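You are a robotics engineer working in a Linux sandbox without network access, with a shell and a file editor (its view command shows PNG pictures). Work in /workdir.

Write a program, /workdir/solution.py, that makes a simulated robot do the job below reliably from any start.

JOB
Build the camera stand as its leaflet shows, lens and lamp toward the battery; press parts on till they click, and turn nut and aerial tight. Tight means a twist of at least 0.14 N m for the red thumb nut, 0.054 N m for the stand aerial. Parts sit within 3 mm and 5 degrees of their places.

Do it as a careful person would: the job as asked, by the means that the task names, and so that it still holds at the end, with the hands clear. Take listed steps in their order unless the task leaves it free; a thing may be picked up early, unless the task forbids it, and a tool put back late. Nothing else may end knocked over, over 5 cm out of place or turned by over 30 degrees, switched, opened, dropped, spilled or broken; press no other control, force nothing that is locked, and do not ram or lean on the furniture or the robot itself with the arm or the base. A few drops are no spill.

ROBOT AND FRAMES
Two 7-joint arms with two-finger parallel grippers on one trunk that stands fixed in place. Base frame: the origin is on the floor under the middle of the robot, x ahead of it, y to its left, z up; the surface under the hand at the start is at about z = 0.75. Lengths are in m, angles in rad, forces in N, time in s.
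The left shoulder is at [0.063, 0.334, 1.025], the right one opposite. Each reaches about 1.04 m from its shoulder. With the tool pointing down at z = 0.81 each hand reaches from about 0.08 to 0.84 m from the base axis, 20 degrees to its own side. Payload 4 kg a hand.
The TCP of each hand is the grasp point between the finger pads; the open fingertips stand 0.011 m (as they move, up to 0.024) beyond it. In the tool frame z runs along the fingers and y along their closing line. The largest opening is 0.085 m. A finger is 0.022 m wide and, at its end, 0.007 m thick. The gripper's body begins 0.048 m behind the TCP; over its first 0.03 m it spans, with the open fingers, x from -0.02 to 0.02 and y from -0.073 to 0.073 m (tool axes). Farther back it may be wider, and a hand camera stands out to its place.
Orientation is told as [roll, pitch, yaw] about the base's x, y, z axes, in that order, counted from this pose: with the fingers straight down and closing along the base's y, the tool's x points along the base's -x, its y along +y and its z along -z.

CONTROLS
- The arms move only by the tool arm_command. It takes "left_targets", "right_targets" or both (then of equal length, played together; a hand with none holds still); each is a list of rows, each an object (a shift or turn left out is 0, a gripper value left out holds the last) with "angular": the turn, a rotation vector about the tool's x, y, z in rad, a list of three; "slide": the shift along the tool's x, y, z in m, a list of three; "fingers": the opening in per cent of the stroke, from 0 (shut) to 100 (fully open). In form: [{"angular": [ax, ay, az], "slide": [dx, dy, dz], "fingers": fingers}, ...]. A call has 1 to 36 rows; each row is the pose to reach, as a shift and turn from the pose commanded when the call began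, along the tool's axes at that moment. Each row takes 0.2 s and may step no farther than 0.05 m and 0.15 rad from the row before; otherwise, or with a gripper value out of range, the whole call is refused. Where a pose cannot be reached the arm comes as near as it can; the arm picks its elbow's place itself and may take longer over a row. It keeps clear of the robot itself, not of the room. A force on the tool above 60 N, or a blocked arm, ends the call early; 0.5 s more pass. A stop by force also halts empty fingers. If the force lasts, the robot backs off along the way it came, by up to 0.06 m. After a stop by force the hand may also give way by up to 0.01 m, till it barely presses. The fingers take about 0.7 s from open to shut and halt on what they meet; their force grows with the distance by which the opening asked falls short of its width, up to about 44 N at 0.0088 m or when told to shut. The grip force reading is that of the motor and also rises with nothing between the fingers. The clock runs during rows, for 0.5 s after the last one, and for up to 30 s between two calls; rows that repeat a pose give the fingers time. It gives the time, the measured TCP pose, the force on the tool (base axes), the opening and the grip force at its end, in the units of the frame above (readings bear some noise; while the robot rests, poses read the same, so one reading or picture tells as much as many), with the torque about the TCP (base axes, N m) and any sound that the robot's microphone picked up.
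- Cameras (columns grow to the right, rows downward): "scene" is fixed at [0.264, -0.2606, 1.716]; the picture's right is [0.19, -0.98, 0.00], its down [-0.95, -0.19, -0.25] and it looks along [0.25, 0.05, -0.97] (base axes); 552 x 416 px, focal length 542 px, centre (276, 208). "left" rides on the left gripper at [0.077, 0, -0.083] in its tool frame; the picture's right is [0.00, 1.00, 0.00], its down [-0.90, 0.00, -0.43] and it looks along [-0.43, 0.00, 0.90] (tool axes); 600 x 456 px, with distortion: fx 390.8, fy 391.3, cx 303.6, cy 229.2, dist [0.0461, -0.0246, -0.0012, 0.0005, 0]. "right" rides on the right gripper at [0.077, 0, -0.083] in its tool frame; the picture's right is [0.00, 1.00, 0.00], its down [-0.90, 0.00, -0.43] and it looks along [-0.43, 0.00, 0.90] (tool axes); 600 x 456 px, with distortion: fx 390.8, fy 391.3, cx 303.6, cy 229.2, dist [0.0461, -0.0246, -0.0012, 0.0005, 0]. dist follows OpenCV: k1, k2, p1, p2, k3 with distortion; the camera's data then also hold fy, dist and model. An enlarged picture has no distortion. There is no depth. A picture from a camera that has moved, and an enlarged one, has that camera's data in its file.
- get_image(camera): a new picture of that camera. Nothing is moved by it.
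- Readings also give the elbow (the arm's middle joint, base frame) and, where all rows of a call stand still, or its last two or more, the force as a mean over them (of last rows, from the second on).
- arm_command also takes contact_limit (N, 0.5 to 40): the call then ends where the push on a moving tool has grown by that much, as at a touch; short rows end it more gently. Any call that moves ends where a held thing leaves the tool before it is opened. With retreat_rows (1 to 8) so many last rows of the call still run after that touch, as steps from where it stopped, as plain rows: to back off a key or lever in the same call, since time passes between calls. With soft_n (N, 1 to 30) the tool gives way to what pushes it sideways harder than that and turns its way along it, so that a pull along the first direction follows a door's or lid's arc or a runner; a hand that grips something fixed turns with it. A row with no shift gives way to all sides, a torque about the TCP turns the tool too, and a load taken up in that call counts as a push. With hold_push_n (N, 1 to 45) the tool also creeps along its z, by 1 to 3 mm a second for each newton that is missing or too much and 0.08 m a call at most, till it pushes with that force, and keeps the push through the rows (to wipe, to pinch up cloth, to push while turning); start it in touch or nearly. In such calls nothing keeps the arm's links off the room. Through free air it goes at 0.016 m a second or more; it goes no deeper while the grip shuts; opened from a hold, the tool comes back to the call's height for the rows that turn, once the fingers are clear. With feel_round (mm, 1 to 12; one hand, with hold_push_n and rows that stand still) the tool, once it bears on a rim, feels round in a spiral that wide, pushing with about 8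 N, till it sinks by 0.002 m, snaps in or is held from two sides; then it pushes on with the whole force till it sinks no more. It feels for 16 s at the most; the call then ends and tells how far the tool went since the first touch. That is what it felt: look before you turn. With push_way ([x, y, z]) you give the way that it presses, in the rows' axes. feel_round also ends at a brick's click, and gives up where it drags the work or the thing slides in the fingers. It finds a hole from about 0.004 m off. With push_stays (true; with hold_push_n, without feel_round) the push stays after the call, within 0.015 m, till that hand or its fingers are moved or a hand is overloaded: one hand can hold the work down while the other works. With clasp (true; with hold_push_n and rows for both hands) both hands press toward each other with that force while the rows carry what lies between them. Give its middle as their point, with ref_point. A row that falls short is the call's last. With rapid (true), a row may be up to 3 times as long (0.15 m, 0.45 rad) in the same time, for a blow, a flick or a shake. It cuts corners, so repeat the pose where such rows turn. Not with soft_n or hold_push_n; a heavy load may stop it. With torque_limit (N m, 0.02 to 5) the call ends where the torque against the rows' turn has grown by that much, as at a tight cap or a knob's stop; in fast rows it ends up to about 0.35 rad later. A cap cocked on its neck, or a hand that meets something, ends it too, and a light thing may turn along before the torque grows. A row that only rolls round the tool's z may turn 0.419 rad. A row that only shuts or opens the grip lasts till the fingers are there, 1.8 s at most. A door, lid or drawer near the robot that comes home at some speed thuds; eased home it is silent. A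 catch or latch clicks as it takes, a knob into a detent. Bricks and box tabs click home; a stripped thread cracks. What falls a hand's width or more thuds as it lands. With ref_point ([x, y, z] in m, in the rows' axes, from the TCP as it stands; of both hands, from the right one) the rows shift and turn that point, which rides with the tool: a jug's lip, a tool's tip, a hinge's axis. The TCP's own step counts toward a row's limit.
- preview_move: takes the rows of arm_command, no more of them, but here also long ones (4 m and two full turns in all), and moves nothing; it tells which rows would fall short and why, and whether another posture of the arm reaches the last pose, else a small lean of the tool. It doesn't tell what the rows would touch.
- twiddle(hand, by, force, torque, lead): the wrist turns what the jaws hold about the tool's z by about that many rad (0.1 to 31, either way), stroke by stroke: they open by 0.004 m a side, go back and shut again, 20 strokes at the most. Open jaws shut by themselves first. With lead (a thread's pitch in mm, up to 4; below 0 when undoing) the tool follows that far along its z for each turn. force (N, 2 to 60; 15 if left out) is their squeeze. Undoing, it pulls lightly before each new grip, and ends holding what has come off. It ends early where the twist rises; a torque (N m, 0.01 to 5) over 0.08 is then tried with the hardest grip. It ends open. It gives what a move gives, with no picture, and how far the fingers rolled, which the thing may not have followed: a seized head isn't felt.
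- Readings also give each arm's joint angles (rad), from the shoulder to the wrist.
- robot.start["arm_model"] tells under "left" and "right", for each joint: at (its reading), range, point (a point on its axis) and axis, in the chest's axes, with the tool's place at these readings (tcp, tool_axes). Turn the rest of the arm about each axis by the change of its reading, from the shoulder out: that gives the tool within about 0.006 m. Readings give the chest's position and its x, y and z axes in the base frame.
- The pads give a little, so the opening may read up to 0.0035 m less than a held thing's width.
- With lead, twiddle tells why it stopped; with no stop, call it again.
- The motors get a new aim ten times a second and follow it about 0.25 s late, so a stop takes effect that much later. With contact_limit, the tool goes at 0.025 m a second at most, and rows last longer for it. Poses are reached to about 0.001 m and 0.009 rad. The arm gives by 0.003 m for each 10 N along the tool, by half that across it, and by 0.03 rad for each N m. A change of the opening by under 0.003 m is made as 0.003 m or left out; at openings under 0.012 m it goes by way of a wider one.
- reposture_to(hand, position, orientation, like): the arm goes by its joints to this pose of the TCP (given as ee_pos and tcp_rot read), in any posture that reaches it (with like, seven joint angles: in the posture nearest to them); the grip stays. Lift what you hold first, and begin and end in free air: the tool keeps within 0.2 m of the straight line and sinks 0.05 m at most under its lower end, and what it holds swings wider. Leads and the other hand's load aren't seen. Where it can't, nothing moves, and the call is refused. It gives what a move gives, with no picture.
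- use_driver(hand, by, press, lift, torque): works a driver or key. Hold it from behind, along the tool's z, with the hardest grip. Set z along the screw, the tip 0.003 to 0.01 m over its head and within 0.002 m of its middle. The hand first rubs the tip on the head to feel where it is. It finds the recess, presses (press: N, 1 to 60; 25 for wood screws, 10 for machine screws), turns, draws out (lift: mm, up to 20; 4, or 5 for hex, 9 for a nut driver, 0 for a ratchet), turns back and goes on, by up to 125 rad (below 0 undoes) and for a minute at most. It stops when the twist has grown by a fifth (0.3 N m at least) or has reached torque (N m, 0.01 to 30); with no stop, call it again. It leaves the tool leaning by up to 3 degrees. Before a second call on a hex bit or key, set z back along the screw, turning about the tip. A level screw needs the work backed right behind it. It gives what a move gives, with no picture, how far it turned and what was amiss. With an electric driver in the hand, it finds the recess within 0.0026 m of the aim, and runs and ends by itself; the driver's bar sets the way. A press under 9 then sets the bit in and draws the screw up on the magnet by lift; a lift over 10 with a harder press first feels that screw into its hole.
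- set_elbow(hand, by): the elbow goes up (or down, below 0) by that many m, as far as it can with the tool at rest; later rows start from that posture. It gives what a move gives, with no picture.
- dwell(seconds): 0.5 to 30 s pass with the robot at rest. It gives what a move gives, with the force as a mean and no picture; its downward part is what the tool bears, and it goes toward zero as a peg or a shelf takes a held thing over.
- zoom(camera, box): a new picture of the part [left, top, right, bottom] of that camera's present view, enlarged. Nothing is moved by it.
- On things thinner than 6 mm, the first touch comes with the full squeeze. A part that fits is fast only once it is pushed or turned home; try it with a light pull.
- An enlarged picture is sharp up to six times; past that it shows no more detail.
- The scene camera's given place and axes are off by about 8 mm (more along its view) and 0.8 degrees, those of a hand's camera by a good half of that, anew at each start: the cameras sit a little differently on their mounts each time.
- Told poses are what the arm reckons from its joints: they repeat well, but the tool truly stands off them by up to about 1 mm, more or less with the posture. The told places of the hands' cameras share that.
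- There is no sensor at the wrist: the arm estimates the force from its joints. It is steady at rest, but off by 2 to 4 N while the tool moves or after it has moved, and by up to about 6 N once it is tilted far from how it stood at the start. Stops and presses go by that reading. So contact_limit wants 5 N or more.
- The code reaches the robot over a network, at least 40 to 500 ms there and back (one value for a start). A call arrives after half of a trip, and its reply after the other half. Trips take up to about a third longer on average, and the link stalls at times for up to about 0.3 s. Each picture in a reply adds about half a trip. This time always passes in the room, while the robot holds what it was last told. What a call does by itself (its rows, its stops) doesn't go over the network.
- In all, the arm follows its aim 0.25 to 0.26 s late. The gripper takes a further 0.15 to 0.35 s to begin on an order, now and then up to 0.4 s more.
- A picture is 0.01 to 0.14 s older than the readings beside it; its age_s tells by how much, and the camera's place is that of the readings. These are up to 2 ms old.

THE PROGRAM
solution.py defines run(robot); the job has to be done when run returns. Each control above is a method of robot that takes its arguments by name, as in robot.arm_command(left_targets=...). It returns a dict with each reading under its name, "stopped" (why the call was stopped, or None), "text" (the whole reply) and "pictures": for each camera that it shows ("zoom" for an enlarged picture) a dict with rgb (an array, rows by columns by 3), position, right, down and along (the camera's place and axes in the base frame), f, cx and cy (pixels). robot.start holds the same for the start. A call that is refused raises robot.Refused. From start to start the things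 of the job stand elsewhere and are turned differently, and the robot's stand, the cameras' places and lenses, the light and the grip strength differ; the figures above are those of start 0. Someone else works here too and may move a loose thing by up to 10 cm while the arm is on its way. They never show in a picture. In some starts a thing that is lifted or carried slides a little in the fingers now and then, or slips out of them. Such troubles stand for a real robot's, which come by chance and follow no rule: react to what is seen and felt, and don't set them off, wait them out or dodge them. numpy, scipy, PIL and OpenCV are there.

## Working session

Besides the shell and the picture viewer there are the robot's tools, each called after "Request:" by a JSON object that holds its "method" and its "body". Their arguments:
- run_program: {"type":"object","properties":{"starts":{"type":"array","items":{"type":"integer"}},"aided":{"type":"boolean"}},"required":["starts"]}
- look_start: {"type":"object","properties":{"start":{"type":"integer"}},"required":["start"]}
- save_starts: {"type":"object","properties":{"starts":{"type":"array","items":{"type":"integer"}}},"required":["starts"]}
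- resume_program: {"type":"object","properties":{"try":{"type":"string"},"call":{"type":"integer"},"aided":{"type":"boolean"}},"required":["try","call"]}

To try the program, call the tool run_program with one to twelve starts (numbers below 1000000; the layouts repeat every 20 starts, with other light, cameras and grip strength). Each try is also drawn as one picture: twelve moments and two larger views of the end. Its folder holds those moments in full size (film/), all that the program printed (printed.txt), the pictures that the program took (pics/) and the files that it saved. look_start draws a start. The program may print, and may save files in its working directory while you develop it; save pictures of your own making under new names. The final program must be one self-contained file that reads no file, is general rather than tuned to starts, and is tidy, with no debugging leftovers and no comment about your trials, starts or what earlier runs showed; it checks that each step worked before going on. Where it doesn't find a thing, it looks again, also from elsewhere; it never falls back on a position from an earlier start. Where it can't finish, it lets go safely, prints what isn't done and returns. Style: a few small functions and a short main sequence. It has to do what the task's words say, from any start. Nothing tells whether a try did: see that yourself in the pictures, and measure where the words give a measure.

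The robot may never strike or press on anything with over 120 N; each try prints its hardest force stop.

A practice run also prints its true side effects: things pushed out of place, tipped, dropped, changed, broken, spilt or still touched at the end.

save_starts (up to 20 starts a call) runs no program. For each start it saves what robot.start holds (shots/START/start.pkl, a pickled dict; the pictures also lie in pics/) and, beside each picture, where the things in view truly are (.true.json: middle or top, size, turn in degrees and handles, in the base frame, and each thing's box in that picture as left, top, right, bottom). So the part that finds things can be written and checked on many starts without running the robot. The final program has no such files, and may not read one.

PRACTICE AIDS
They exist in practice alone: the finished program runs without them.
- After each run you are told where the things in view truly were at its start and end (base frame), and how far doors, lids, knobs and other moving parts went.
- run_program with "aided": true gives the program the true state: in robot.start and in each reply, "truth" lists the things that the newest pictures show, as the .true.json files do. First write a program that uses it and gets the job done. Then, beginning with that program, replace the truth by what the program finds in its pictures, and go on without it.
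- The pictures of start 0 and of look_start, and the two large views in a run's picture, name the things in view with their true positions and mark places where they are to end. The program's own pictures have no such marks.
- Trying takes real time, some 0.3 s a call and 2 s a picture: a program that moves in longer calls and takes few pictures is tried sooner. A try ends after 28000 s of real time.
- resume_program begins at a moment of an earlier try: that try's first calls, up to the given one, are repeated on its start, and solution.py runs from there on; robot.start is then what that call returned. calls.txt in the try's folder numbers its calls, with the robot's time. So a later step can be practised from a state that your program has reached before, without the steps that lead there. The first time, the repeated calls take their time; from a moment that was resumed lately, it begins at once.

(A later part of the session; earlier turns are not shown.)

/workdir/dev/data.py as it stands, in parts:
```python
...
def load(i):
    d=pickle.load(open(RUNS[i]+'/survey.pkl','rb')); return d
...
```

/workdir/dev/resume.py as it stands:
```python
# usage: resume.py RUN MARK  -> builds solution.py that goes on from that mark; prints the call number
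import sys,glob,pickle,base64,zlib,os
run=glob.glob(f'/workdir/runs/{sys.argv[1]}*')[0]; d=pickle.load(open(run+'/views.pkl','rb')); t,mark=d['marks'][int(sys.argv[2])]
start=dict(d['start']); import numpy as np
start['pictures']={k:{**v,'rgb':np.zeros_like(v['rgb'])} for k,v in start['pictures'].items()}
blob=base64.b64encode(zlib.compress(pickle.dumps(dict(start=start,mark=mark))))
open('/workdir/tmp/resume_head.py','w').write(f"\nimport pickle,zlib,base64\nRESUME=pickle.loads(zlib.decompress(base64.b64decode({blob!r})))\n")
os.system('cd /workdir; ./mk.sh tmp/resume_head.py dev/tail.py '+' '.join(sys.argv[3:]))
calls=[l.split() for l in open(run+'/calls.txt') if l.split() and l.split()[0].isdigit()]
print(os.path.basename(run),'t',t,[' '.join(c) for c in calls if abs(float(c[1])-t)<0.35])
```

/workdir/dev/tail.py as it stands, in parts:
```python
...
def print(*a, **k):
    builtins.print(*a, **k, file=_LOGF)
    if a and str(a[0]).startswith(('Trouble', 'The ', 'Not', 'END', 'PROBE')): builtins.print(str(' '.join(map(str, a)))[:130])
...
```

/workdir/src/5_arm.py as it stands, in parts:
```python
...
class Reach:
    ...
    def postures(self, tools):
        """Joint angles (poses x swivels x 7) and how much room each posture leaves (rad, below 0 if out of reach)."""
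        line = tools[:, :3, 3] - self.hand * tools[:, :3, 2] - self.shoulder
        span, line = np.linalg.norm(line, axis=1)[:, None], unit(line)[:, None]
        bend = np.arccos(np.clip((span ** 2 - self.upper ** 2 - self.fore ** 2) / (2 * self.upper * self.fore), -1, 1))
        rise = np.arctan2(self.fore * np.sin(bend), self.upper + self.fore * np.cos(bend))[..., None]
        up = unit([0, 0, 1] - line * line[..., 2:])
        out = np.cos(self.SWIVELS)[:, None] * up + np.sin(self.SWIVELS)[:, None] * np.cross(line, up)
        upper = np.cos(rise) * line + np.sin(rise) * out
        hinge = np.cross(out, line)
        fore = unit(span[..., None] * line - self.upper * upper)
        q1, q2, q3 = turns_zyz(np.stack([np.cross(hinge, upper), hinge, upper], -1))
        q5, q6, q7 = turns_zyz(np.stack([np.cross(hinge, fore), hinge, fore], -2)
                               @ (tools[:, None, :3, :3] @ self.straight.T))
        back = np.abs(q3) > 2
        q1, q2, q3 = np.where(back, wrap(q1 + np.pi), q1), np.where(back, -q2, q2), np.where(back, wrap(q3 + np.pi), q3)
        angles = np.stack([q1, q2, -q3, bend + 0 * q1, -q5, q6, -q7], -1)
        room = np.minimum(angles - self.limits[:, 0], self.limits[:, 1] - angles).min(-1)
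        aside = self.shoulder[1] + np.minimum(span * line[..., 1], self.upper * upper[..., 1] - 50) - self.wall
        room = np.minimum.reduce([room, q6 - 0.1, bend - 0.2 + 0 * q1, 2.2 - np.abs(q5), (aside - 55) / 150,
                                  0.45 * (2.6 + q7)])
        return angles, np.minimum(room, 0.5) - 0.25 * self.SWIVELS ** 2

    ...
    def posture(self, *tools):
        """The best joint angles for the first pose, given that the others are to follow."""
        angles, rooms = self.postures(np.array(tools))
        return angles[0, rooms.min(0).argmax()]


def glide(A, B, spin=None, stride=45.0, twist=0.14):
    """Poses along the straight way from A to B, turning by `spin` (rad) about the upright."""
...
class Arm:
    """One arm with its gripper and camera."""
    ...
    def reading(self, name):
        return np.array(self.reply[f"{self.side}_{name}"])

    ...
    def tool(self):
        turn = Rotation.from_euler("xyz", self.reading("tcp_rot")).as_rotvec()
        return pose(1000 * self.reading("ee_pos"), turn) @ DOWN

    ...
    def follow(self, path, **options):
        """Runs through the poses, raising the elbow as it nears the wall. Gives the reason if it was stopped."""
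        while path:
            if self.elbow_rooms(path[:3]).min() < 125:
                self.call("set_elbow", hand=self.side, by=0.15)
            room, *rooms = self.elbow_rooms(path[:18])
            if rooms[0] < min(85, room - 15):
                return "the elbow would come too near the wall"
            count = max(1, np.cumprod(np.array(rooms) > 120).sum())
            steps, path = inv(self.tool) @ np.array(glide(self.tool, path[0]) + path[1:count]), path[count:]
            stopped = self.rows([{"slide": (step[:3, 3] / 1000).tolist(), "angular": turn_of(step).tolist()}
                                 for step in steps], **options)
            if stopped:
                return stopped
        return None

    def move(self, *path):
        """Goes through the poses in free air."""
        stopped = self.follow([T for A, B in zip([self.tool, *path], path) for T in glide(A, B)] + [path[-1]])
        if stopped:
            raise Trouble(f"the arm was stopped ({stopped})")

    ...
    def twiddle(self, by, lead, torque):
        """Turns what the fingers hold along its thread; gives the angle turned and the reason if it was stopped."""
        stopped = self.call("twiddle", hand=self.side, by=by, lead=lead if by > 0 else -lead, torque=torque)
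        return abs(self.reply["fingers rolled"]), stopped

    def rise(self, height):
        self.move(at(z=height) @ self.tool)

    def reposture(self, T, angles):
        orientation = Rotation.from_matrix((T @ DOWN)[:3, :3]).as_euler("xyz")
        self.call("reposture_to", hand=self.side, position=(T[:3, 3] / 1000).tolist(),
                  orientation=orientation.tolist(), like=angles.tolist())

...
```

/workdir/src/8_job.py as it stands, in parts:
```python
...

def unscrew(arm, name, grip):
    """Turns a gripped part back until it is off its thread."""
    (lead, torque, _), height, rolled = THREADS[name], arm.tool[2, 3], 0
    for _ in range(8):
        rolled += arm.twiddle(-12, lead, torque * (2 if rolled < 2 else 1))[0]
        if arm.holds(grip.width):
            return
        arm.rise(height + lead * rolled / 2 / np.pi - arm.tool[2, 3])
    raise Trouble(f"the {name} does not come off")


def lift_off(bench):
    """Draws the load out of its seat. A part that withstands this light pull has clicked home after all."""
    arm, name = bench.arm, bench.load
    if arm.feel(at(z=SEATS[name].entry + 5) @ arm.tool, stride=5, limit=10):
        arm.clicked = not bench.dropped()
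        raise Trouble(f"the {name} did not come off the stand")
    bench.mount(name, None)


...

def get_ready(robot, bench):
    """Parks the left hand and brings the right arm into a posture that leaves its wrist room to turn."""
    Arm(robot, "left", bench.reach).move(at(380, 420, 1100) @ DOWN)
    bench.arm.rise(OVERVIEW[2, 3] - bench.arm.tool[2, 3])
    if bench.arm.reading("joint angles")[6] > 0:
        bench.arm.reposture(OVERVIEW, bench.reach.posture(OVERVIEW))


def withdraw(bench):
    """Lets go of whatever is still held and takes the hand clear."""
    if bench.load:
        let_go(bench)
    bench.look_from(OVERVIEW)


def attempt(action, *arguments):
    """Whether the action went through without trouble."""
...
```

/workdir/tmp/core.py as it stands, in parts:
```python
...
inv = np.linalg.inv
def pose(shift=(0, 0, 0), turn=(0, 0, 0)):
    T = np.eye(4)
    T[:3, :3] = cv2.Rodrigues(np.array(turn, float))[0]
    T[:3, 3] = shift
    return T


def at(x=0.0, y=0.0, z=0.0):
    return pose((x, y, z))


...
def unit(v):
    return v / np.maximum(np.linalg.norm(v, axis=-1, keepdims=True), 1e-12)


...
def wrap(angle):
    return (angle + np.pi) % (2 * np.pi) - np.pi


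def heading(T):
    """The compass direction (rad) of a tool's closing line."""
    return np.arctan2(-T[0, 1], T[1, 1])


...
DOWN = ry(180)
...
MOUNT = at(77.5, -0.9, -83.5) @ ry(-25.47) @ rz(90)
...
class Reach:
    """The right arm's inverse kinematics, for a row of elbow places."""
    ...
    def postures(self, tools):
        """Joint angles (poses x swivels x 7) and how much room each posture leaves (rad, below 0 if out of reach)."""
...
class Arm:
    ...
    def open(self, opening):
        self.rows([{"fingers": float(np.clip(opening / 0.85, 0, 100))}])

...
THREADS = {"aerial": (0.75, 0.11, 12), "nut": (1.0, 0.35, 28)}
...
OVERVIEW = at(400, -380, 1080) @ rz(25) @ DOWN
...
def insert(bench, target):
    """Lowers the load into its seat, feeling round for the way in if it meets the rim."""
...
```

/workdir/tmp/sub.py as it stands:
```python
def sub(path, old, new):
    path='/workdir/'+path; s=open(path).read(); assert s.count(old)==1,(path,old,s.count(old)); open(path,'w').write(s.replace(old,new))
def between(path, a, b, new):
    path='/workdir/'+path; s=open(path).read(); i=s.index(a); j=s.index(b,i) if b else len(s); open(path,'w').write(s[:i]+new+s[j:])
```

```bash
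cd /workdir; cat dev/exp_common.py tmp/e2.py; cat tmp/inject.py tmp/inject2.py tmp/inject3.py
```

```text
def tr(*names):
    out = []
    for n in names:
        t = TRUTH[TN[n]]; out.append('%s %s yaw %s tilt %s z %s' % (n, np.array(t['centre']) * 1000, t['yaw'], t['tilt'], t['foot_top_z']))
    return ' | '.join(out)
def probe(bench, x, top, forces=(4, 10), y=0, opening=0, turn=90):
    arm = bench.arm
    tool = bench.place('bridge') @ at(x, y, top + fingertip(opening)) @ rz(turn) @ DOWN
    if bench.reach.room([tool])[0] < 0.05: tool = tool @ rz(180)
    bench.travel(at(z=35) @ tool); arm.open(opening); arm.move(at(z=10) @ tool)
    arm.feel(at(z=-10) @ tool, stride=2, limit=6)
    for f in forces:
        arm.push(f); arm.picture()
        print('PROBE x', x, 'F', f, 'dz %.1f' % (arm.tool[2, 3] - tool[2, 3]), tr('bridge', 'column'))
    arm.push(2); arm.rise(45); arm.picture(); print('  after', tr('bridge', 'nut'))
def step(bench):
    experiment(bench); bench.done = 99
def experiment(bench):
    arm = bench.arm
    def st(tag): print('PROBE', tag, 't%d' % arm.reply['t'], np.round(arm.reading('joint angles'), 2).tolist(), round(1000 * arm.reading('elbow')[1] - bench.reach.wall), 'z%.1f' % arm.tool[2, 3], arm.reply.get('fingers rolled'))
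    st('begin')
    for by in (0.5, 1, 2, 3, 4, 5):
        arm.twiddle(by, 0.75, 0.11); st(by); print(arm.reply['text'][:600])
        if by in (0.5, 3): arm.picture(); print('PROBE', tr('aerial'))
    for by in (-0.5, -2, -4):
        arm.twiddle(by, 0.75, 0.11); st(by)

# dev only: lets a part fall once while it is carried, to practise the recovery
DROPS = dict(filter=2, microphone=1, aerial=1, nut=1, lamp=1, column=1, battery=1, camera=1, bridge=1)
_rng = np.random.default_rng(int(time.time() * 1000) % 100000)
_move = Arm.move
def _move_(self, *path):
    b = B[0]
    if b.load and DROPS.get(b.load, 0) > 0 and _inspect.stack(0)[1].function == 'travel' and 'insert' in [f.function for f in _inspect.stack(0)[:5]]:
        DROPS[b.load] -= 1; k = _rng.integers(1, len(path))
        _move(self, *path[:k]); print('PROBE drop', b.load, b.place(b.load)[:3, 3]); self.open(70); self.open(0)
        raise Trouble('injected drop')
    _move(self, *path)
Arm.move = _move_

# dev only: first lays a part on the table in an odd way, to practise getting it upright again
LAY = dict(bridge=1, filter=1)
_plan = plan
def plan(bench, name, *without):
    if name in LAY:
        ground = bench.ground(name); g = starts(bench, name, ground)
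        seats = [s @ rz(y) @ rests(name)[LAY[name]] for s in ground.spots(np.array([450, -300]), 3) for y in ROUND]
        m = move_on(ground, bench.reach, name, bench.place(name), g, seats)
        if m.final: del LAY[name]; print('PROBE laying', name)
        return m._replace(final=False)
    return _plan(bench, name, *without)

# dev only: choose a few parts to drop
for _n in _rng.permutation(list(DROPS))[:6]: DROPS[_n] = 0
for _n in ('bridge', 'filter', 'battery'): DROPS[_n] = 0
DROPS[_rng.choice(['nut', 'camera', 'lamp', 'microphone'])] = 1
```

```bash
cd /workdir && sed -n 95,143p runs/048_start37/log.txt | cut -c1-230; echo ......; grep -n "mark\|Trouble" runs/048_start38/log.txt | head -60 | cut -c1-150 | tail -45 | head -30; cat runs/049_start18/log.txt | grep PROBE | cut -c1-200
```

```text
== bridge t674 MOUNT price 0.9 grip 30/48 *0 slant 0 0 [ 640. -400.  750.] -> [ 496.2 -267.9  855. ]
   see#59 take/sight bridge [-0.   0.3  0. ] [ 0.   0.  -0.1] 0.85 true-err [-0.7  0.   0.4] 
   see#60 insert foot [-0.  -0.9  0. ] [ 0.  -0.  -0.8] 0.52 true-err [-1.6 -0.4 -0. ] 
   see#61 insert column [0. 0. 0.] [-0. -0.  0.] 0.0 true-err [-1.6 -1.1 -0.5] 
   see#62 insert/check_grip/check_grip bridge [-0.4  0.2  0.1] [ 0.   0.5 -0.1] 0.95 true-err [-0.5  0.  -0. ] apart 1.0
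   t696 insert/feel  [-0.3  0.8 -0.1] F [0.  1.  2.9] w 30.1  row 18: touch commanded pose now lies on the row's line,  
-- mark 17 t696.0 real 917
   see#63 fasten/sight foot [-0.7  0.9  0. ] [ 0.  -0.   0.8] 0.88 true-err [-0.7  0.2 -0. ] 
   see#64 fasten/sight bridge [ 0.8 -0.4  0. ] [-0.   0.  -0.8] 0.79 true-err [-1.1 -0.  -0.7] 
-- mark 18 t703.0 real 926
   inspect#65 nut 1 [1.0, 0.99, 0.99, 0.47] [0.4 8.6] up [ 0. -0.  1.]
== nut t707 MOUNT price 1.4 grip 26/44 *0 slant 0 0 [ 640.2 -219.5  750. ] -> [ 496.3 -267.3  865. ]
   see#66 take/sight nut [0.3 0.3 0. ] [-0.  -0.   0.3] 0.98 true-err [-0.6 -0.8  0. ] 
   see#67 insert foot [ 0.6  0.3 -0. ] [ 0. -0. -0.] 0.9 true-err [-0.4 -0.4 -0. ] 
   see#68 insert column [-0.5 -0.   0. ] [0.  0.  1.8] 0.97 true-err [-0.5 -0.4 -0.5] 
   see#69 insert/check_grip/check_grip nut [-1.2  0.1  0. ] [ 0.  -0.7 -0. ] 0.97 true-err [-0.4  0.4  0.5] apart 1.3
   SLID [ 1.2  0.1 -0. ] [-0.  -0.7  0. ] found 0.97 0.97 True
   t734 insert/feel  [-0.3 -0.   6.3] F [1.7 1.1 1.3] w 24.8  row 10: touch commanded pose now lies on the row's line,  
-- mark 19 t734.3 real 966
   t801 fasten/screw/twiddle {'torque': 0.35} [-0.5 -1.3  5. ] F [ 1.4 -0.1  1.9] w 38.1 17.802  
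   t861 fasten/screw/twiddle {'torque': 0.35} [-0.6 -1.9  4.6] F [-0.3  1.4  1. ] w 38.1 12.566  
   t914 fasten/screw/twiddle {'torque': 0.35} [1.6 0.4 4.3] F [0.6 0.  0.6] w 38.1 7.348 the twist at the wrist rose to the torque asked for 
   t926 fasten/screw/twiddle {'torque': 0.35} [1.7 0.6 4.4] F [ 1.3 -0.8  1.5] w 38.1 0.017 the twist at the wrist rose to the torque asked for 
   see#70 fasten/sight foot [-0.5 -0.1  0. ] [-0.  0.  0.] 0.68 true-err [-0.5  0.1 -0. ] 
   see#71 fasten/sight nut [ 0.4 -0.2  0. ] [-0.   0.  -0.7] 0.86 true-err [-0.7 -0.3 -0. ] 
-- mark 20 t932.4 real 1279
   inspect#72 camera 1 [0.97, 0.97, 0.97, 0.97] [0.8 0.1] up [-0.  1.  0.]
== camera t936 move price 10.6 grip 42/60 *0 slant -35 55 [386.6 -10.5 772. ] -> [378.2 -77.  750. ]
   !travel take [362.7 -76.7 835.4] [0.7 0.3] q [ -4.5   9.1 -12.   24.4 -10.2  -4.4 -12.1] model [  3.5   4.9  -0.   24.4 -19.8   5.   -3.4]
   see#73 take/sight camera [-0.8 -0.   0. ] [ 0.   0.2 -0. ] 0.97 true-err [-1.3 -0.8  0.5] 
   !travel put_down [373.3 -68.4 818.3] [1.6 0.2] q [  7.9  11.3  -7.1  15.9 -20.4 -17.6   1.2] model [ 13.8  10.    3.1  15.8   5.1  12.5 -25.1]
   see#74 put_down/check_grip/check_grip camera [-0.   0.5 -0.3] [ 0.3 -0.  -0. ] 0.94 true-err [0.  0.3 0.4] apart 0.6
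   t967 put_down/feel  z 0.4 F [-1.4 -0.3  2.9] w 42.0  row 10: touch commanded pose now lies on the row's line,  
-- mark 21 t970.8 real 1328
== camera t970 MOUNT price 1.7 grip 42/60 *0 slant 0 0 [378.2 -77.  750. ] -> [ 498.2 -210.1  865. ]
   !travel take [378.2 -77.  859.4] [ 5.1 11.8] q [  0.4  16.  -20.7  19.  -17.1 -20.5  30.6] model [ 6.7  4.8  0.  19.  -0.   7.6 14.2]
Trouble: the arm fell short of its aim.
-- mark 22 t980.2 real 1336
   t986 travel/move  [ 363.1 -221.4  951.7] F [ 1.2  1.1 -0.6] w 59.8   
   !travel take_stock/survey/look_from [ 341.7 -474.3 1080. ] [0.9 0.3] q [-17.3   2.9 -15.7  17.1 -28.5 -14.4   1.2] model [  8.9   1.7  15.4  17.3  -1.7  14.1 -24.6]
   !travel take_stock/survey/look_from [ 542.3 -473.9 1080. ] [1.4 0.3] q [ -8.1   7.  -11.7  11.2 -25.  -16.8   0.1] model [ -0.3   5.    4.5  11.3  -2.1  15.6 -25.3]
   t1003 travel/move  [ 540.6 -468.4 1079.9] F [1.8 0.7 0.4] w 84.7   
   !travel take_stock/survey/look_from [ 537.4 -460.6 1080. ] [0.8 0.1] q [ -6.9   5.6  -7.9  11.5 -27.6 -15.8  15.5] model [ -2.6   4.5   0.   11.6   0.   15.3 -13.1]
   t1011 travel/move  [ 662.8 -436.6 1056. ] F [1.4 2.1 0.2] w 84.7   
   !travel take_stock/survey/look_from [ 663.5 -437.  1050. ] [0.4 0.3] q [ -7.    6.8 -10.1  12.4 -24.6 -11.8  27.9] model [-1.9  5.  -0.  12.5 -0.4 10.5  1.1]
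   !travel take_stock/survey/look_from [ 660. -152. 1050.] [ 6.4 21.3] q [  2.5   8.5  -1.1   5.3 -30.6 -17.6 -30.6] model [ 3.   5.3 -0.  11.9  0.1 10.7 -0.4]
Trouble: the arm fell short of its aim.
-- mark 23 t1026.8 real 1377
   t1032 travel/move  [ 481.6 -339.7 1070.5] F [-1.7  1.5 -0.1] w 84.7   
......
88:Trouble: the aerial does not come off.
89:-- mark 12 t899.1 real 1147
93:-- mark 13 t950.8 real 1224
105:Trouble: the aerial does not come off.
106:-- mark 14 t1128.7 real 1425
110:-- mark 15 t1177.2 real 1489
129:Trouble: the arm was stopped (the elbow would come too near the wall).
130:-- mark 16 t1239.2 real 1554
137:Trouble: the arm was stopped (the elbow would come too near the wall).
138:-- mark 17 t1242.0 real 1558
145:Trouble: the arm was stopped (the elbow would come too near the wall).
146:-- mark 18 t1244.8 real 1562
153:Trouble: the arm was stopped (the elbow would come too near the wall).
154:-- mark 19 t1247.7 real 1567
161:Trouble: the arm was stopped (the elbow would come too near the wall).
162:-- mark 20 t1250.5 real 1574
169:Trouble: the arm was stopped (the elbow would come too near the wall).
170:-- mark 21 t1253.3 real 1578
177:Trouble: the arm was stopped (the elbow would come too near the wall).
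178:-- mark 22 t1256.2 real 1581
185:Trouble: the arm was stopped (the elbow would come too near the wall).
186:-- mark 23 t1259.0 real 1585
193:Trouble: the arm was stopped (the elbow would come too near the wall).
194:-- mark 24 t1261.8 real 1590
201:Trouble: the arm was stopped (the elbow would come too near the wall).
202:-- mark 25 t1264.7 real 1594
209:Trouble: the arm was stopped (the elbow would come too near the wall).
210:-- mark 26 t1267.7 real 1599
217:Trouble: the arm was stopped (the elbow would come too near the wall).
218:-- mark 27 t1270.5 real 1602
PROBE begin t215 [-0.39, 0.44, -0.34, 2.23, 0.29, 0.51, 1.03] 287 z823.6 None
PROBE 0.5 t221 [-0.28, 0.42, -0.19, 2.23, 0.17, 0.49, 0.64] 308 z823.5 0.506
PROBE aerial [ 375. -371.  811.] yaw -100.0 tilt 0 z [0.773, 0.848]
PROBE 1 t227 [-0.05, 0.41, 0.1, 2.24, -0.07, 0.5, -0.11] 346 z823.4 0.995
PROBE 2 t236 [0.38, 0.47, 0.67, 2.26, -0.54, 0.57, -1.61] 425 z823.1 2.007
PROBE 3 t253 [0.56, 0.56, 0.95, 2.26, -0.74, 0.68, -2.3] 474 z822.8 3.002
PROBE aerial [ 375. -371.  810.] yaw -85.0 tilt 0 z [0.772, 0.847]
PROBE 4 t272 [0.69, 0.67, 1.18, 2.26, -0.9, 0.81, -2.96] 523 z822.3 3.997
PROBE 5 t303 [0.5, 0.52, 0.85, 2.25, -0.66, 0.63, -1.93] 457 z821.8 4.992
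PROBE -0.5 t308 [0.41, 0.48, 0.7, 2.26, -0.56, 0.58, -1.55] 432 z821.9 -0.506
PROBE -2 t319 [-0.03, 0.42, 0.12, 2.24, -0.09, 0.49, -0.04] 349 z822.1 -2.007
PROBE -4 t332 [-0.84, 0.67, -1.02, 2.21, 0.89, 0.76, 2.95] 162 z822.7 -3.997
```

```bash
cd /workdir && head -30 dev/data.py; cat > tmp/q5.py <<'E'
import sys; sys.path.insert(0,'dev')
from data import *
import glob
np.set_printoptions(precision=2,suppress=True,linewidth=200)
rows=[]
for run in sorted(glob.glob('runs/04*')):
    try: d=pickle.load(open(run+'/views.pkl','rb'))
    except Exception as e: continue
    r=Reach(d['start'])
    for k,l in enumerate(d['log']):
        if l['tag']=='survey': continue
        T=l['told']@inv(MOUNT)
        a,room=r.postures(T[None]); a=a[0,4]
        line=unit(T[:3,3]-r.hand*T[:3,2]-r.shoulder); g=np.arccos(line@T[:3,2])
        b=a[3]-np.arctan2(r.fore*np.sin(a[3]),r.upper+r.fore*np.cos(a[3]))
        rows.append((g-b,a[4],a[5],a[6],run[5:],k,l['tag'],l['items'][0][0]))
rows.sort()
for x in rows[:40]: print('%.2f q5 %.2f q6 %.2f q7 %.2f'%x[:4],*x[4:])
E
python3 tmp/q5.py
```

```text
import sys,glob,pickle; sys.path.insert(0,'/workdir/dev')
from show import *
RUNS=['/workdir/runs/025_start0']+glob.glob('/workdir/runs/02[678]_start*')
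RUNS=sorted(RUNS,key=lambda r:int(r.split('start')[1])%20)
NAMES={'foot':'stand foot','battery':'stand battery','aerial':'stand aerial','column':'stand column','bridge':'stand bridge','nut':'red thumb nut','camera':'stand camera','lamp':'stand lamp','filter':'lamp filter','microphone':'plug-in microphone'}
def load(i):
    d=pickle.load(open(RUNS[i]+'/survey.pkl','rb')); return d
def truepose(n,t):
    c=1000*np.array(t['centre']); T=at(*c)@rz(t['yaw'])
    if n in('battery','camera','lamp') and t['tilt']>45: T=T@rx(90)
    if n=='microphone': T=T@rz(130.4)@ry(82)
    return T@at(*-SHAPES[n].middle*[1,1,1]) if n!='foot' else T@at(z=-20)Traceback (most recent call last):
  File "/workdir/tmp/q5.py", line 16, in <module>
    rows.append((g-b,a[4],a[5],a[6],run[5:],k,l['tag'],l['items'][0][0]))
                                                       ~~~~~~~~~~^^^
IndexError: list index out of range
```

```bash
cd /workdir && sed -i "s/l\['items'\]\[0\]\[0\]/(l['items'] or [[0]])[0][0]/" tmp/q5.py && python3 tmp/q5.py
```

```text
-0.21 q5 -2.00 q6 0.51 q7 -0.32 048_start37 73 take/sight camera
-0.21 q5 -2.00 q6 0.51 q7 -0.32 047_start17 46 take/sight camera
-0.16 q5 1.96 q6 0.46 q7 0.45 047_start9 46 take/sight battery
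-0.14 q5 -2.96 q6 0.14 q7 -0.14 047_start19 135 take/sight lamp
-0.08 q5 2.00 q6 0.22 q7 0.84 047_start17 16 take/sight battery
-0.07 q5 1.99 q6 0.20 q7 0.86 048_start37 16 take/sight battery
-0.03 q5 -1.78 q6 0.62 q7 2.51 047_start9 171 take/sight microphone
-0.01 q5 -1.61 q6 0.35 q7 -0.49 046_start9 48 take/sight battery
0.04 q5 1.54 q6 0.38 q7 0.99 047_start16 221 take/sight filter
0.04 q5 1.53 q6 0.38 q7 1.00 047_start16 205 take/sight filter
0.05 q5 -1.53 q6 0.46 q7 -0.84 047_start13 16 take/sight battery
0.05 q5 1.37 q6 0.21 q7 1.47 047_start16 152 take/sight camera
0.08 q5 1.43 q6 0.60 q7 0.42 047_start18 48 take/sight camera
0.12 q5 -1.38 q6 0.45 q7 -1.03 047_start19 154 put_down/check_grip/check_grip lamp
0.18 q5 -1.31 q6 0.57 q7 -0.80 047_start19 126 take/sight camera
0.20 q5 -1.28 q6 0.57 q7 -0.88 047_start19 107 take/sight camera
0.25 q5 1.20 q6 0.54 q7 1.11 047_start13 49 put_down/check_grip/check_grip camera
0.25 q5 -1.22 q6 0.63 q7 -0.77 047_start9 141 take/sight lamp
0.26 q5 -1.18 q6 0.67 q7 -0.51 040_start1 59 take/sight lamp
0.28 q5 -0.16 q6 0.28 q7 0.25 041_start5 102 take/sight microphone
0.28 q5 1.14 q6 0.55 q7 1.17 041_start7 107 put_down/check_grip/check_grip lamp
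0.29 q5 1.13 q6 0.55 q7 1.19 047_start16 153 put_down/check_grip/check_grip camera
0.32 q5 -1.13 q6 0.67 q7 2.36 043_start12 22 experiment/take/sight camera
0.32 q5 1.11 q6 0.64 q7 -2.38 047_start16 27 put_down/check_grip/check_grip aerial
0.33 q5 -1.11 q6 0.68 q7 -0.80 047_start12 48 take/sight camera
0.36 q5 1.17 q6 0.88 q7 -2.89 041_start6 104 take/sight microphone
0.38 q5 -1.28 q6 0.82 q7 2.32 047_start9 158 take/sight microphone
0.42 q5 1.01 q6 0.74 q7 0.68 042_start11 21 take/sight battery
0.44 q5 1.21 q6 1.03 q7 -2.87 041_start5 87 put_down/check_grip/check_grip lamp
0.45 q5 -0.99 q6 0.70 q7 -1.12 047_start16 167 take/sight camera
0.45 q5 1.10 q6 0.86 q7 -2.58 042_start0 77 take/sight microphone
0.45 q5 0.01 q6 0.45 q7 1.77 040_start1 17 put_down/check_grip/check_grip battery
0.47 q5 0.98 q6 0.76 q7 -2.41 046_start9 210 put_down/check_grip/check_grip battery
0.47 q5 0.98 q6 0.76 q7 -2.41 046_start9 252 put_down/check_grip/check_grip battery
0.47 q5 0.98 q6 0.76 q7 -2.41 046_start9 242 put_down/check_grip/check_grip battery
0.47 q5 0.98 q6 0.76 q7 -2.40 046_start9 268 put_down/check_grip/check_grip battery
0.47 q5 0.98 q6 0.76 q7 -2.41 046_start9 274 put_down/check_grip/check_grip battery
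0.47 q5 0.97 q6 0.77 q7 0.73 046_start9 32 put_down/check_grip/check_grip battery
0.47 q5 0.96 q6 0.76 q7 0.76 046_start2 35 take/sight battery
0.47 q5 0.98 q6 0.76 q7 -2.41 046_start9 256 put_down/check_grip/check_grip battery
```

```bash
cd /workdir && rm -rf src_old6 && cp -r src src_old6 && cat dev/show.py | head -12; (python3 tmp/plan.py "range(0,10)" > tmp/p0a.txt & python3 tmp/plan.py "range(10,20)" > tmp/p0b.txt; wait); cat tmp/p0a.txt tmp/p0b.txt
```

```text
import sys,pickle; sys.path.insert(0,'/workdir/tmp')
import os; os.system('cd /workdir; cat src/[1-8]*.py > tmp/core.$$; mv tmp/core.$$ tmp/core.py')
from core import *
from PIL import Image
def overlay(rgb,f,c,cam,items,col=(0,255,0)):
    im=np.clip((rgb/255.)**0.7*255*1.1,0,255).astype('u1').copy()
    for n,T in items:
        p,_=SHAPES[n].contour((inv(T)@cam)[:3,3]); s=apply(inv(cam)@T,p); px=c+f*s[:,:2]/s[:,2:]
        for u,v in px:
            if 0<=u<im.shape[1]-1 and 0<=v<im.shape[0]-1: im[int(round(v)),int(round(u))]=col
    return im
def sheet(ims,cols,w,h,out='/workdir/tmp/a.png',labels=None):
 0 |bat 15(0,0) 8(-35,55) 1 |aer 2 |col 1 |bri 2 |nut 2 |cam 13(0,0) 7(-35,55) 2 |lam 15(0,0) 7(55,-35) 1 |fil 2 |mic 24(-43,-43) 16(47,-35)   35s
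 1 |bat 16(0,0) 8(55,-35) 2 |aer 2 |col 2 |bri 2 |nut 2 |cam 12(-35,55) 6 |lam 8(-35,55) 2 |fil 3 |mic 28(0,0)*6w59 17(47,-35)   25s
 2 |bat 7(-35,55) 2 |aer 1 |col 1 |bri 2 |nut 2 |cam 15(0,0) 7(-35,55) 3 |lam 13(-35,-35) 8(55,-35) 1 |fil 3 |mic 22(8,8) 17(47,-35)   34s
 3 |bat 14(0,0) 7(-35,55) 1 |aer 2 |col 1 |bri 2 |nut 1 |cam 14(0,0) 7(55,-35) 1 |lam 13(0,0) 8(-35,55) 1 |fil 2 |mic 36(0,0)*10w59 16(47,-35)   32s
 4 |bat 14(35,35) 8(-35,55) 2 |aer 2 |col 1 |bri 1 |nut 7 |cam 15(0,0) 8(55,-35) 1 |lam 17(0,0) 8(-35,55) 1 |fil 2 |mic 23(-8,-8) 17(47,-35)   35s
 5 |bat 14(0,0) 8(-35,55) 1 |aer FAIL79 early 0 |col 1 |bri 2 |nut 1 |cam 9(-35,55) 1 |lam 14(0,0) 8(-35,55) 2 |fil 2 |mic 26(27,27) 16(47,-35)   42s
 6 |bat 15(0,0) 7(55,-35) 1 |aer 2 |col 0 |bri 3 |nut 2 |cam 8(55,-35) 1 |lam 15(0,0) 8(-35,55) 2 |fil 2 |mic 33(0,0)*10w21 16(47,-35)   28s
 7 |bat 14(0,0) 8(-35,55) 2 |aer 1 |col 1 |bri 3 |nut 2 |cam 14(-35,-35) 9(-35,55) 2 |lam 14(0,0) 8(-35,55) 1 |fil 2 |mic 28(0,0)*6w59 17(47,-35)   34s
 8 |bat 11(-35,55) 2 |aer 2 |col 3 |bri 19(0,0)*8w30 3 |nut 2 |cam 8(-35,55) 2 |lam 9(55,-35) 2 |fil 3 |mic 24(-43,-43) 17(47,-35)   22s
 9 |bat 8(-35,55) 2 |aer 1 |col 1 |bri 3 |nut 2 |cam 14(-35,55) 2 |lam 14(-35,-35) 8(-35,55) 2 |fil 3 |mic 23(8,8) 16(47,-35)   26s
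10 |bat 11(-35,55) 1 |aer 2 |col 1 |bri 9(-35,-35) 1 |nut 2 |cam 11(-35,55) 2 |lam 24(0,0)*6w52 13(-35,55) 2 |fil 2 |mic 17(47,-35)   22s
11 |bat 20(0,0)*6w48 8(-35,55) 1 |aer 1 |col 1 |bri 3 |nut 1 |cam 13(0,0) 7(-35,55) 1 |lam 7(55,-35) 2 |fil 2 |mic 32(-43,-43)*8w14 16(47,-35)   28s
12 |bat 13(0,0) 8(-35,55) 2 |aer 2 |col 1 |bri 2 |nut 2 |cam 7(-35,55) 2 |lam 9(-35,55) 2 |fil 3 |mic 22(8,8) 16(47,-35)   24s
13 |bat 8(-35,55) 2 |aer 2 |col 1 |bri 1 |nut 2 |cam 13(0,0) 7(-35,55) 2 |lam 13(-35,-35) 7(-35,55) 2 |fil 2 |mic 18(47,-35)   29s
14 |bat 13(0,0) 7(-35,55) 2 |aer 2 |col 1 |bri 3 |nut 3 |cam 12(-35,55) 2 |lam 14(0,0) 9(-35,55) 2 |fil 2 |mic 33(0,0)*8w59 16(47,-35)   29s
15 |bat 9(-35,55) 1 |aer 2 |col 1 |bri 16(35,35)*5w30 1 |nut 2 |cam 24(0,0)*6w48 8(55,-35) 1 |lam 23(0,0)*8w52 10(-35,55) 2 |fil 2 |mic 17(47,-35)   25s
16 |bat 8(-35,55) 2 |aer 3 |col 2 |bri 3 |nut 2 |cam 7(-35,55) 2 |lam 13(0,0) 8(-35,55) 2 |fil 3 |mic 19(47,-35)   27s
17 |bat 10(-35,55) 2 |aer 2 |col 1 |bri 2 |nut 1 |cam 10(-35,55) 2 |lam 13(0,0) 7(-35,55) 1 |fil 2 |mic 22(-8,-8) 17(47,-35)   26s
18 |bat 15(0,0) 9(-35,55) 3 |aer 2 |col 1 |bri 2 |nut 2 |cam 10(-35,55) 2 |lam 13(0,0) 7(-35,55) 2 |fil 3 |mic 22(-8,-8) 16(47,-35)   28s
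19 |bat 9(-35,55) 1 |aer 1 |col 2 |bri 2 |nut 2 |cam 13(0,0) 7(-35,55) 1 |lam 10(-35,55) 1 |fil 2 |mic 22(8,8) 16(47,-35)   26s
```

```bash
cd /workdir && sed -n 62,130p runs/048_start38/log.txt | cut -c1-200; tail -12 runs/048_start38/log.txt | cut -c1-160
```

```text
   t579 take/unscrew/twiddle {'torque': 0.22} [ 374.3 -371.7  823.9] F [-0.1  0.4 -0.8] w 18.8 -5.533 the twist at the wrist rose to the torque asked for 
   t592 take/unscrew/twiddle {'torque': 0.11} [ 374.  -372.   823.9] F [-0.9  1.2 -0.4] w 18.8 -0.035 the twist at the wrist rose to the torque asked for 
   t606 take/unscrew/twiddle {'torque': 0.11} [ 374.1 -371.8  823.9] F [-0.1  1.  -0.3] w 18.8 -0.157 the twist at the wrist rose to the torque asked for 
   t619 take/unscrew/twiddle {'torque': 0.11} [ 374.1 -371.7  823.9] F [-0.7 -0.4 -1.3] w 18.8 -0.035 the twist at the wrist rose to the torque asked for 
   t632 take/unscrew/twiddle {'torque': 0.11} [ 374.1 -371.9  823.9] F [ 0.2  0.2 -1. ] w 18.8 -0.035 the twist at the wrist rose to the torque asked for 
   t645 take/unscrew/twiddle {'torque': 0.11} [ 374.2 -372.2  824. ] F [-0.8  0.6 -0.4] w 18.8 -0.052 the twist at the wrist rose to the torque asked for 
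   t658 take/unscrew/twiddle {'torque': 0.11} [ 374.6 -372.4  823.9] F [-0.4  1.1  0.2] w 18.8 -0.035 the twist at the wrist rose to the torque asked for 
   t671 take/unscrew/twiddle {'torque': 0.11} [ 374.8 -372.4  823.9] F [-0.6 -0.5  0.1] w 18.8 -0.035 the twist at the wrist rose to the torque asked for 
Trouble: the aerial does not come off.
-- mark 10 t672.6 real 854
   t674 travel/move  [ 375.1 -372.2  824.1] F [-1.3  0.9  0.3] w 18.8   
   see#53 take_stock/survey/check_seat/seated aerial [0.1 0.3 0.7] [-0.1  0.2  1.3] 0.83 true-err [-0.5  1.   0.2] 
   see#54 take_stock/survey/check_seat/seated column [-0.7 -0.1  1.8] [ 1.  -0.9 -0.8] 0.17 true-err [-113.6    1.8   21.2] 
  survey t722 # [55] wall -687.5 missing [] moved {} off {}
-- mark 11 t722.1 real 929
== aerial t722 MOUNT price 2.4 grip 13/31 *0 slant 0 0 [ 374.2 -369.6  773.8] -> [ 374.2 -369.9  770. ]
   see#65 take/sight foot [ 1.2 -0.  -0. ] [-0.  -0.   0.6] 0.58 true-err [-2.2 -0.7  0. ] 
   see#66 take/sight aerial [-0.4 -0.2 -0. ] [-0.  -0.  12.7] 0.93 true-err [-0.8  0.1  0.2] 
   t805 take/unscrew/twiddle {'torque': 0.22} [ 375.  -371.9  823.9] F [ 0.6  1.5 -0.7] w 18.8 -2.217 the twist at the wrist rose to the torque asked for 
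   t817 take/unscrew/twiddle {'torque': 0.11} [ 375.  -371.9  825.2] F [ 0.3 -0.6 -0.7] w 18.8 -0.035 the twist at the wrist rose to the torque asked for 
   t831 take/unscrew/twiddle {'torque': 0.11} [ 374.8 -371.8  825.1] F [-0.7 -0.1  0.3] w 18.8 -0.035 the twist at the wrist rose to the torque asked for 
   t844 take/unscrew/twiddle {'torque': 0.11} [ 374.7 -371.8  825.1] F [-0.6  0.3 -0.1] w 18.8 -0.035 the twist at the wrist rose to the torque asked for 
   t858 take/unscrew/twiddle {'torque': 0.11} [ 374.6 -372.   824.9] F [-0.1  0.3  0. ] w 18.8 -0.035 the twist at the wrist rose to the torque asked for 
   t871 take/unscrew/twiddle {'torque': 0.11} [ 374.6 -372.1  824.9] F [ 0.7  0.1 -0.6] w 18.8 -0.157 the twist at the wrist rose to the torque asked for 
   t884 take/unscrew/twiddle {'torque': 0.11} [ 374.5 -372.2  824.9] F [0.2 2.1 0. ] w 18.8 -0.035 the twist at the wrist rose to the torque asked for 
   t898 take/unscrew/twiddle {'torque': 0.11} [ 374.6 -372.3  824.9] F [-0.9  0.6 -0.7] w 18.8 -0.052 the twist at the wrist rose to the torque asked for 
Trouble: the aerial does not come off.
-- mark 12 t899.1 real 1147
   see#67 take_stock/survey/check_seat/seated aerial [0.5 0.7 0.2] [ 0.1 -0.2  0.4] 0.74 true-err [-1.1  1.2  0.4] 
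   see#68 take_stock/survey/check_seat/seated column [-1.4 -0.4 -1.4] [ 0.5 -0.1 -2.3] 0.16 true-err [-113.5    1.4   18.1] 
  survey t950 # [69] wall -687.5 missing [] moved {} off {'lamp': 3}
-- mark 13 t950.8 real 1224
== aerial t950 MOUNT price 2.3 grip 13/31 *0 slant 0 0 [ 374.4 -370.1  774. ] -> [ 374.5 -370.9  770. ]
   see#79 take/sight foot [ 0.7  0.5 -0. ] [-0.  -0.  -0.8] 0.64 true-err [-1.7  0.1  0. ] 
   see#80 take/sight aerial [ 0.8  1.  -0. ] [-0.  -0.   9.6] 0.95 true-err [-1.3  0.7  0.4] 
   t1034 take/unscrew/twiddle {'torque': 0.22} [ 374.2 -372.3  824.8] F [-0.2  1.  -0.7] w 18.8 -5.515 the twist at the wrist rose to the torque asked for 
   t1047 take/unscrew/twiddle {'torque': 0.11} [ 374.1 -372.4  824.8] F [ 0.2 -0.6 -1.1] w 18.8 -0.035 the twist at the wrist rose to the torque asked for 
   t1061 take/unscrew/twiddle {'torque': 0.11} [ 374.1 -372.5  824.9] F [ 0.2 -0.5  0.4] w 18.8 -0.157 the twist at the wrist rose to the torque asked for 
   t1074 take/unscrew/twiddle {'torque': 0.11} [ 374.4 -372.3  824.9] F [-0.1  0.6 -0.9] w 18.8 -0.157 the twist at the wrist rose to the torque asked for 
   t1087 take/unscrew/twiddle {'torque': 0.11} [ 374.4 -372.2  824.9] F [0.3 0.7 0.4] w 18.8 -0.035 the twist at the wrist rose to the torque asked for 
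   t1101 take/unscrew/twiddle {'torque': 0.11} [ 374.5 -371.8  824.8] F [ 0.   0.7 -0.5] w 18.8 -0.035 the twist at the wrist rose to the torque asked for 
   t1114 take/unscrew/twiddle {'torque': 0.11} [ 374.4 -372.   824.8] F [-1.4  0.  -0.9] w 18.8 -0.157 the twist at the wrist rose to the torque asked for 
   t1127 take/unscrew/twiddle {'torque': 0.11} [ 374.3 -372.2  824.8] F [-1.4 -0.5  0.5] w 18.8 -0.035 the twist at the wrist rose to the torque asked for 
Trouble: the aerial does not come off.
-- mark 14 t1128.7 real 1425
   see#81 take_stock/survey/check_seat/seated aerial [-0.2 -0.2 -0.2] [-0.3 -0.1  1.4] 0.78 true-err [-1.3  0.5  0.1] 
   see#82 take_stock/survey/check_seat/seated column [-0.9 -0.6  1.2] [ 1.  -1.6  8.4] 0.2 true-err [-114.1    2.4   20.7] 
  survey t1177 # [83] wall -687.5 missing [] moved {} off {'lamp': 3}
-- mark 15 t1177.2 real 1489
== aerial t1177 MOUNT price 2.4 grip 13/31 *0 slant 0 0 [ 374.6 -370.7  773.8] -> [ 373.9 -370.3  770. ]
   see#93 take/sight foot [ 0.6  0.2 -0. ] [-0.  -0.   0.5] 0.71 true-err [-1.1  0.5 -0. ] 
   see#94 take/sight aerial [ 0.1 -0.7 -0. ] [-0.   0.  -1.3] 0.94 true-err [-1.8 -0.6  0.1] 
   !elbow 50 [ 377.2 -371.7  831.7] [-1.   1.  -1.5  2.2  1.2  1.2  2.9]
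   t1228 take/unscrew/twiddle {'torque': 0.22} [ 377.2 -371.7  831.7] F [ 0.6 -0.3 -1.3] w 12.3 -5.411 it has come off its thread and is still held 
   t1229 take/lift_off/feel  [ 2.3  4.5 11.5] F [ 0.3  1.6 -1.2] w 12.3   
   t1231 take/lift_off/feel  [-0.7  2.8 14.5] F [ 0.7  0.7 -1.4] w 12.3   
   !elbow 110 [ 377.2 -372.   839.9] [-1.   0.8 -1.3  2.2  1.   1.   3.1]
   !elbow 110 [ 377.  -372.   840.3] [-1.   0.8 -1.3  2.2  1.   1.   3.1]
   t1233 take/lift_off/feel  [ 0.5  3.  19.4] F [-0.1  1.1 -1.1] w 12.3   
   t1235 take/lift_off/feel  [-0.5  3.9 23.7] F [ 1.4  1.3 -1.2] w 12.3   
   !elbow 103 [ 376.8 -371.8  844.1] [-1.   0.8 -1.3  2.2  1.   1.   3.1]
   !elbow 103 [ 376.8 -371.7  844.1] [-1.   0.8 -1.3  2.2  1.   1.   3.1]
   t1237 travel/move  [-0.4  2.8 23.2] F [ 0.4  0.7 -0.4] w 12.3   
   !elbow 82 [ 376.5 -371.9  882.6] [-1.1  0.8 -1.5  2.1  0.9  1.2  3.1]
   !elbow 82 [ 376.6 -371.8  883. ] [-1.1  0.8 -1.5  2.1  0.9  1.2  3.1]
   t1239 travel/move  z 82.0 F [ 1.   0.7 -1. ] w 12.3   
   !travel insert [ 373.9 -370.2  853.5] [29.6 49.4] q [-10.5   8.5 -15.2  21.3   9.5  11.8  30.6] model [ -1.1   3.3  -0.   22.1   0.    6.  -13.2]
Trouble: the arm was stopped (the elbow would come too near the wall).
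-- mark 16 t1239.2 real 1554
Not done: aerial, column, bridge, nut, camera, lamp, filter, microphone.
END t 1310.7 elbow 50 calls 343 pics 95 real 1648
   foot [0. 0. 0.] -0.0   battery [0. 0. 0.] -0.0
TRUE battery [0.  0.9 0. ] 0.0 0
TRUE aerial [ -1.   -0.7 179.7] 50.0 1
TRUE column [-39.8 103.9 -19.5] 54.0 0
TRUE bridge [ 153.1  106.  -105.3] 109.0 0
TRUE nut [-162.4   75.2 -115. ] 129.0 0
TRUE camera [-108.9 -113.4 -121. ] 6.0 90
TRUE lamp [  22.7  259.6 -124.8] 142.0 90
TRUE filter [-362.4   79.6 -122.5] 110.0 0
TRUE microphone [-275.4  -22.1 -170.3] 41.0 82
```

```bash
cd /workdir/tmp && cat > ed.py <<'E'
from sub import *
sub('src/5_arm.py','''        room = np.minimum.reduce([room, q6 - 0.1, bend - 0.2 + 0 * q1, 2.2 - np.abs(q5), (aside - 55) / 150,
                                  0.45 * (2.6 + q7)])
''','''        # The wrist must stay bent wherever the elbow goes, or the arm may turn it inside out.
        wrist = np.arccos((line[:, 0] * tools[:, :3, 2]).sum(1, keepdims=True)) - bend + rise[..., 0]
        room = functools.reduce(np.minimum, [room, wrist - 0.05, bend - 0.2, (aside - 55) / 150, 0.45 * (2.6 + q7)])
''')
sub('src/5_arm.py','''            if rooms[0] < min(85, room - 15):
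                return''','''            rolls_on = wrap(heading(path[0]) - heading(self.tool)) > 0.03
            if rooms[0] < min(85, room - 15) and (rolls_on or path[0][1, 3] < self.tool[1, 3] - 5):
                return''')
between('src/8_job.py','def unscrew(','def lift_off','''def unscrew(arm, name, grip):
    """Turns a gripped part back to the end of its thread, in half turns for which the wrist rolls well back first."""
    (lead, torque, least), height, rolled, stopped = THREADS[name], arm.tool[2, 3], 0, None
    while rolled < least + 14 and not stopped:
        spin = -np.radians(30) * round((arm.reading("joint angles")[6] + 2.3) / np.radians(30))
        arm.open(grip.width + 8)
        arm.move(*glide(arm.tool, at(z=height + lead * rolled / 2 / np.pi - arm.tool[2, 3]) @ arm.tool
                        @ pose(turn=(0, 0, -spin)), spin))
        turn, stopped = arm.twiddle(-np.pi, lead, torque if rolled else 2 * torque)
        rolled += turn
    arm.open(0)


''')
between('src/8_job.py','def get_ready(','def withdraw','''def get_ready(robot, bench):
    """Parks the left hand and brings the right arm into a posture that leaves its wrist room to turn."""
    Arm(robot, "left", bench.reach).move(at(380, 420, 1100) @ DOWN)
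    bench.arm.rise(OVERVIEW[2, 3] - bench.arm.tool[2, 3])
    if bench.arm.reading("joint angles")[6] > 0:
        bench.arm.reposture(OVERVIEW, bench.reach.posture(OVERVIEW))


''')
E
python3 ed.py; cd ..; cat > tmp/e3.py <<'E'
def experiment(bench):
    arm = bench.arm
    def st(tag): print('PROBE', tag, 't%d' % arm.reply['t'], np.round(arm.reading('joint angles'), 2).tolist(), round(1000 * arm.reading('elbow')[1] - bench.reach.wall), arm.tool[:3, 3])
    st('begin')
    attempt(bench.travel, OVERVIEW); st('travel')
    attempt(arm.reposture, OVERVIEW, bench.reach.posture(OVERVIEW)); st('reposture'); print(arm.reply['text'][:600])
E
python3 dev/resume.py 048_start37 22 dev/exp_common.py tmp/e3.py; (python3 tmp/plan.py "range(0,20)" > tmp/p1.txt 2>&1 &)
```

```text
048_start37 t 980.2 ['315 980.2 s arm_command']
```

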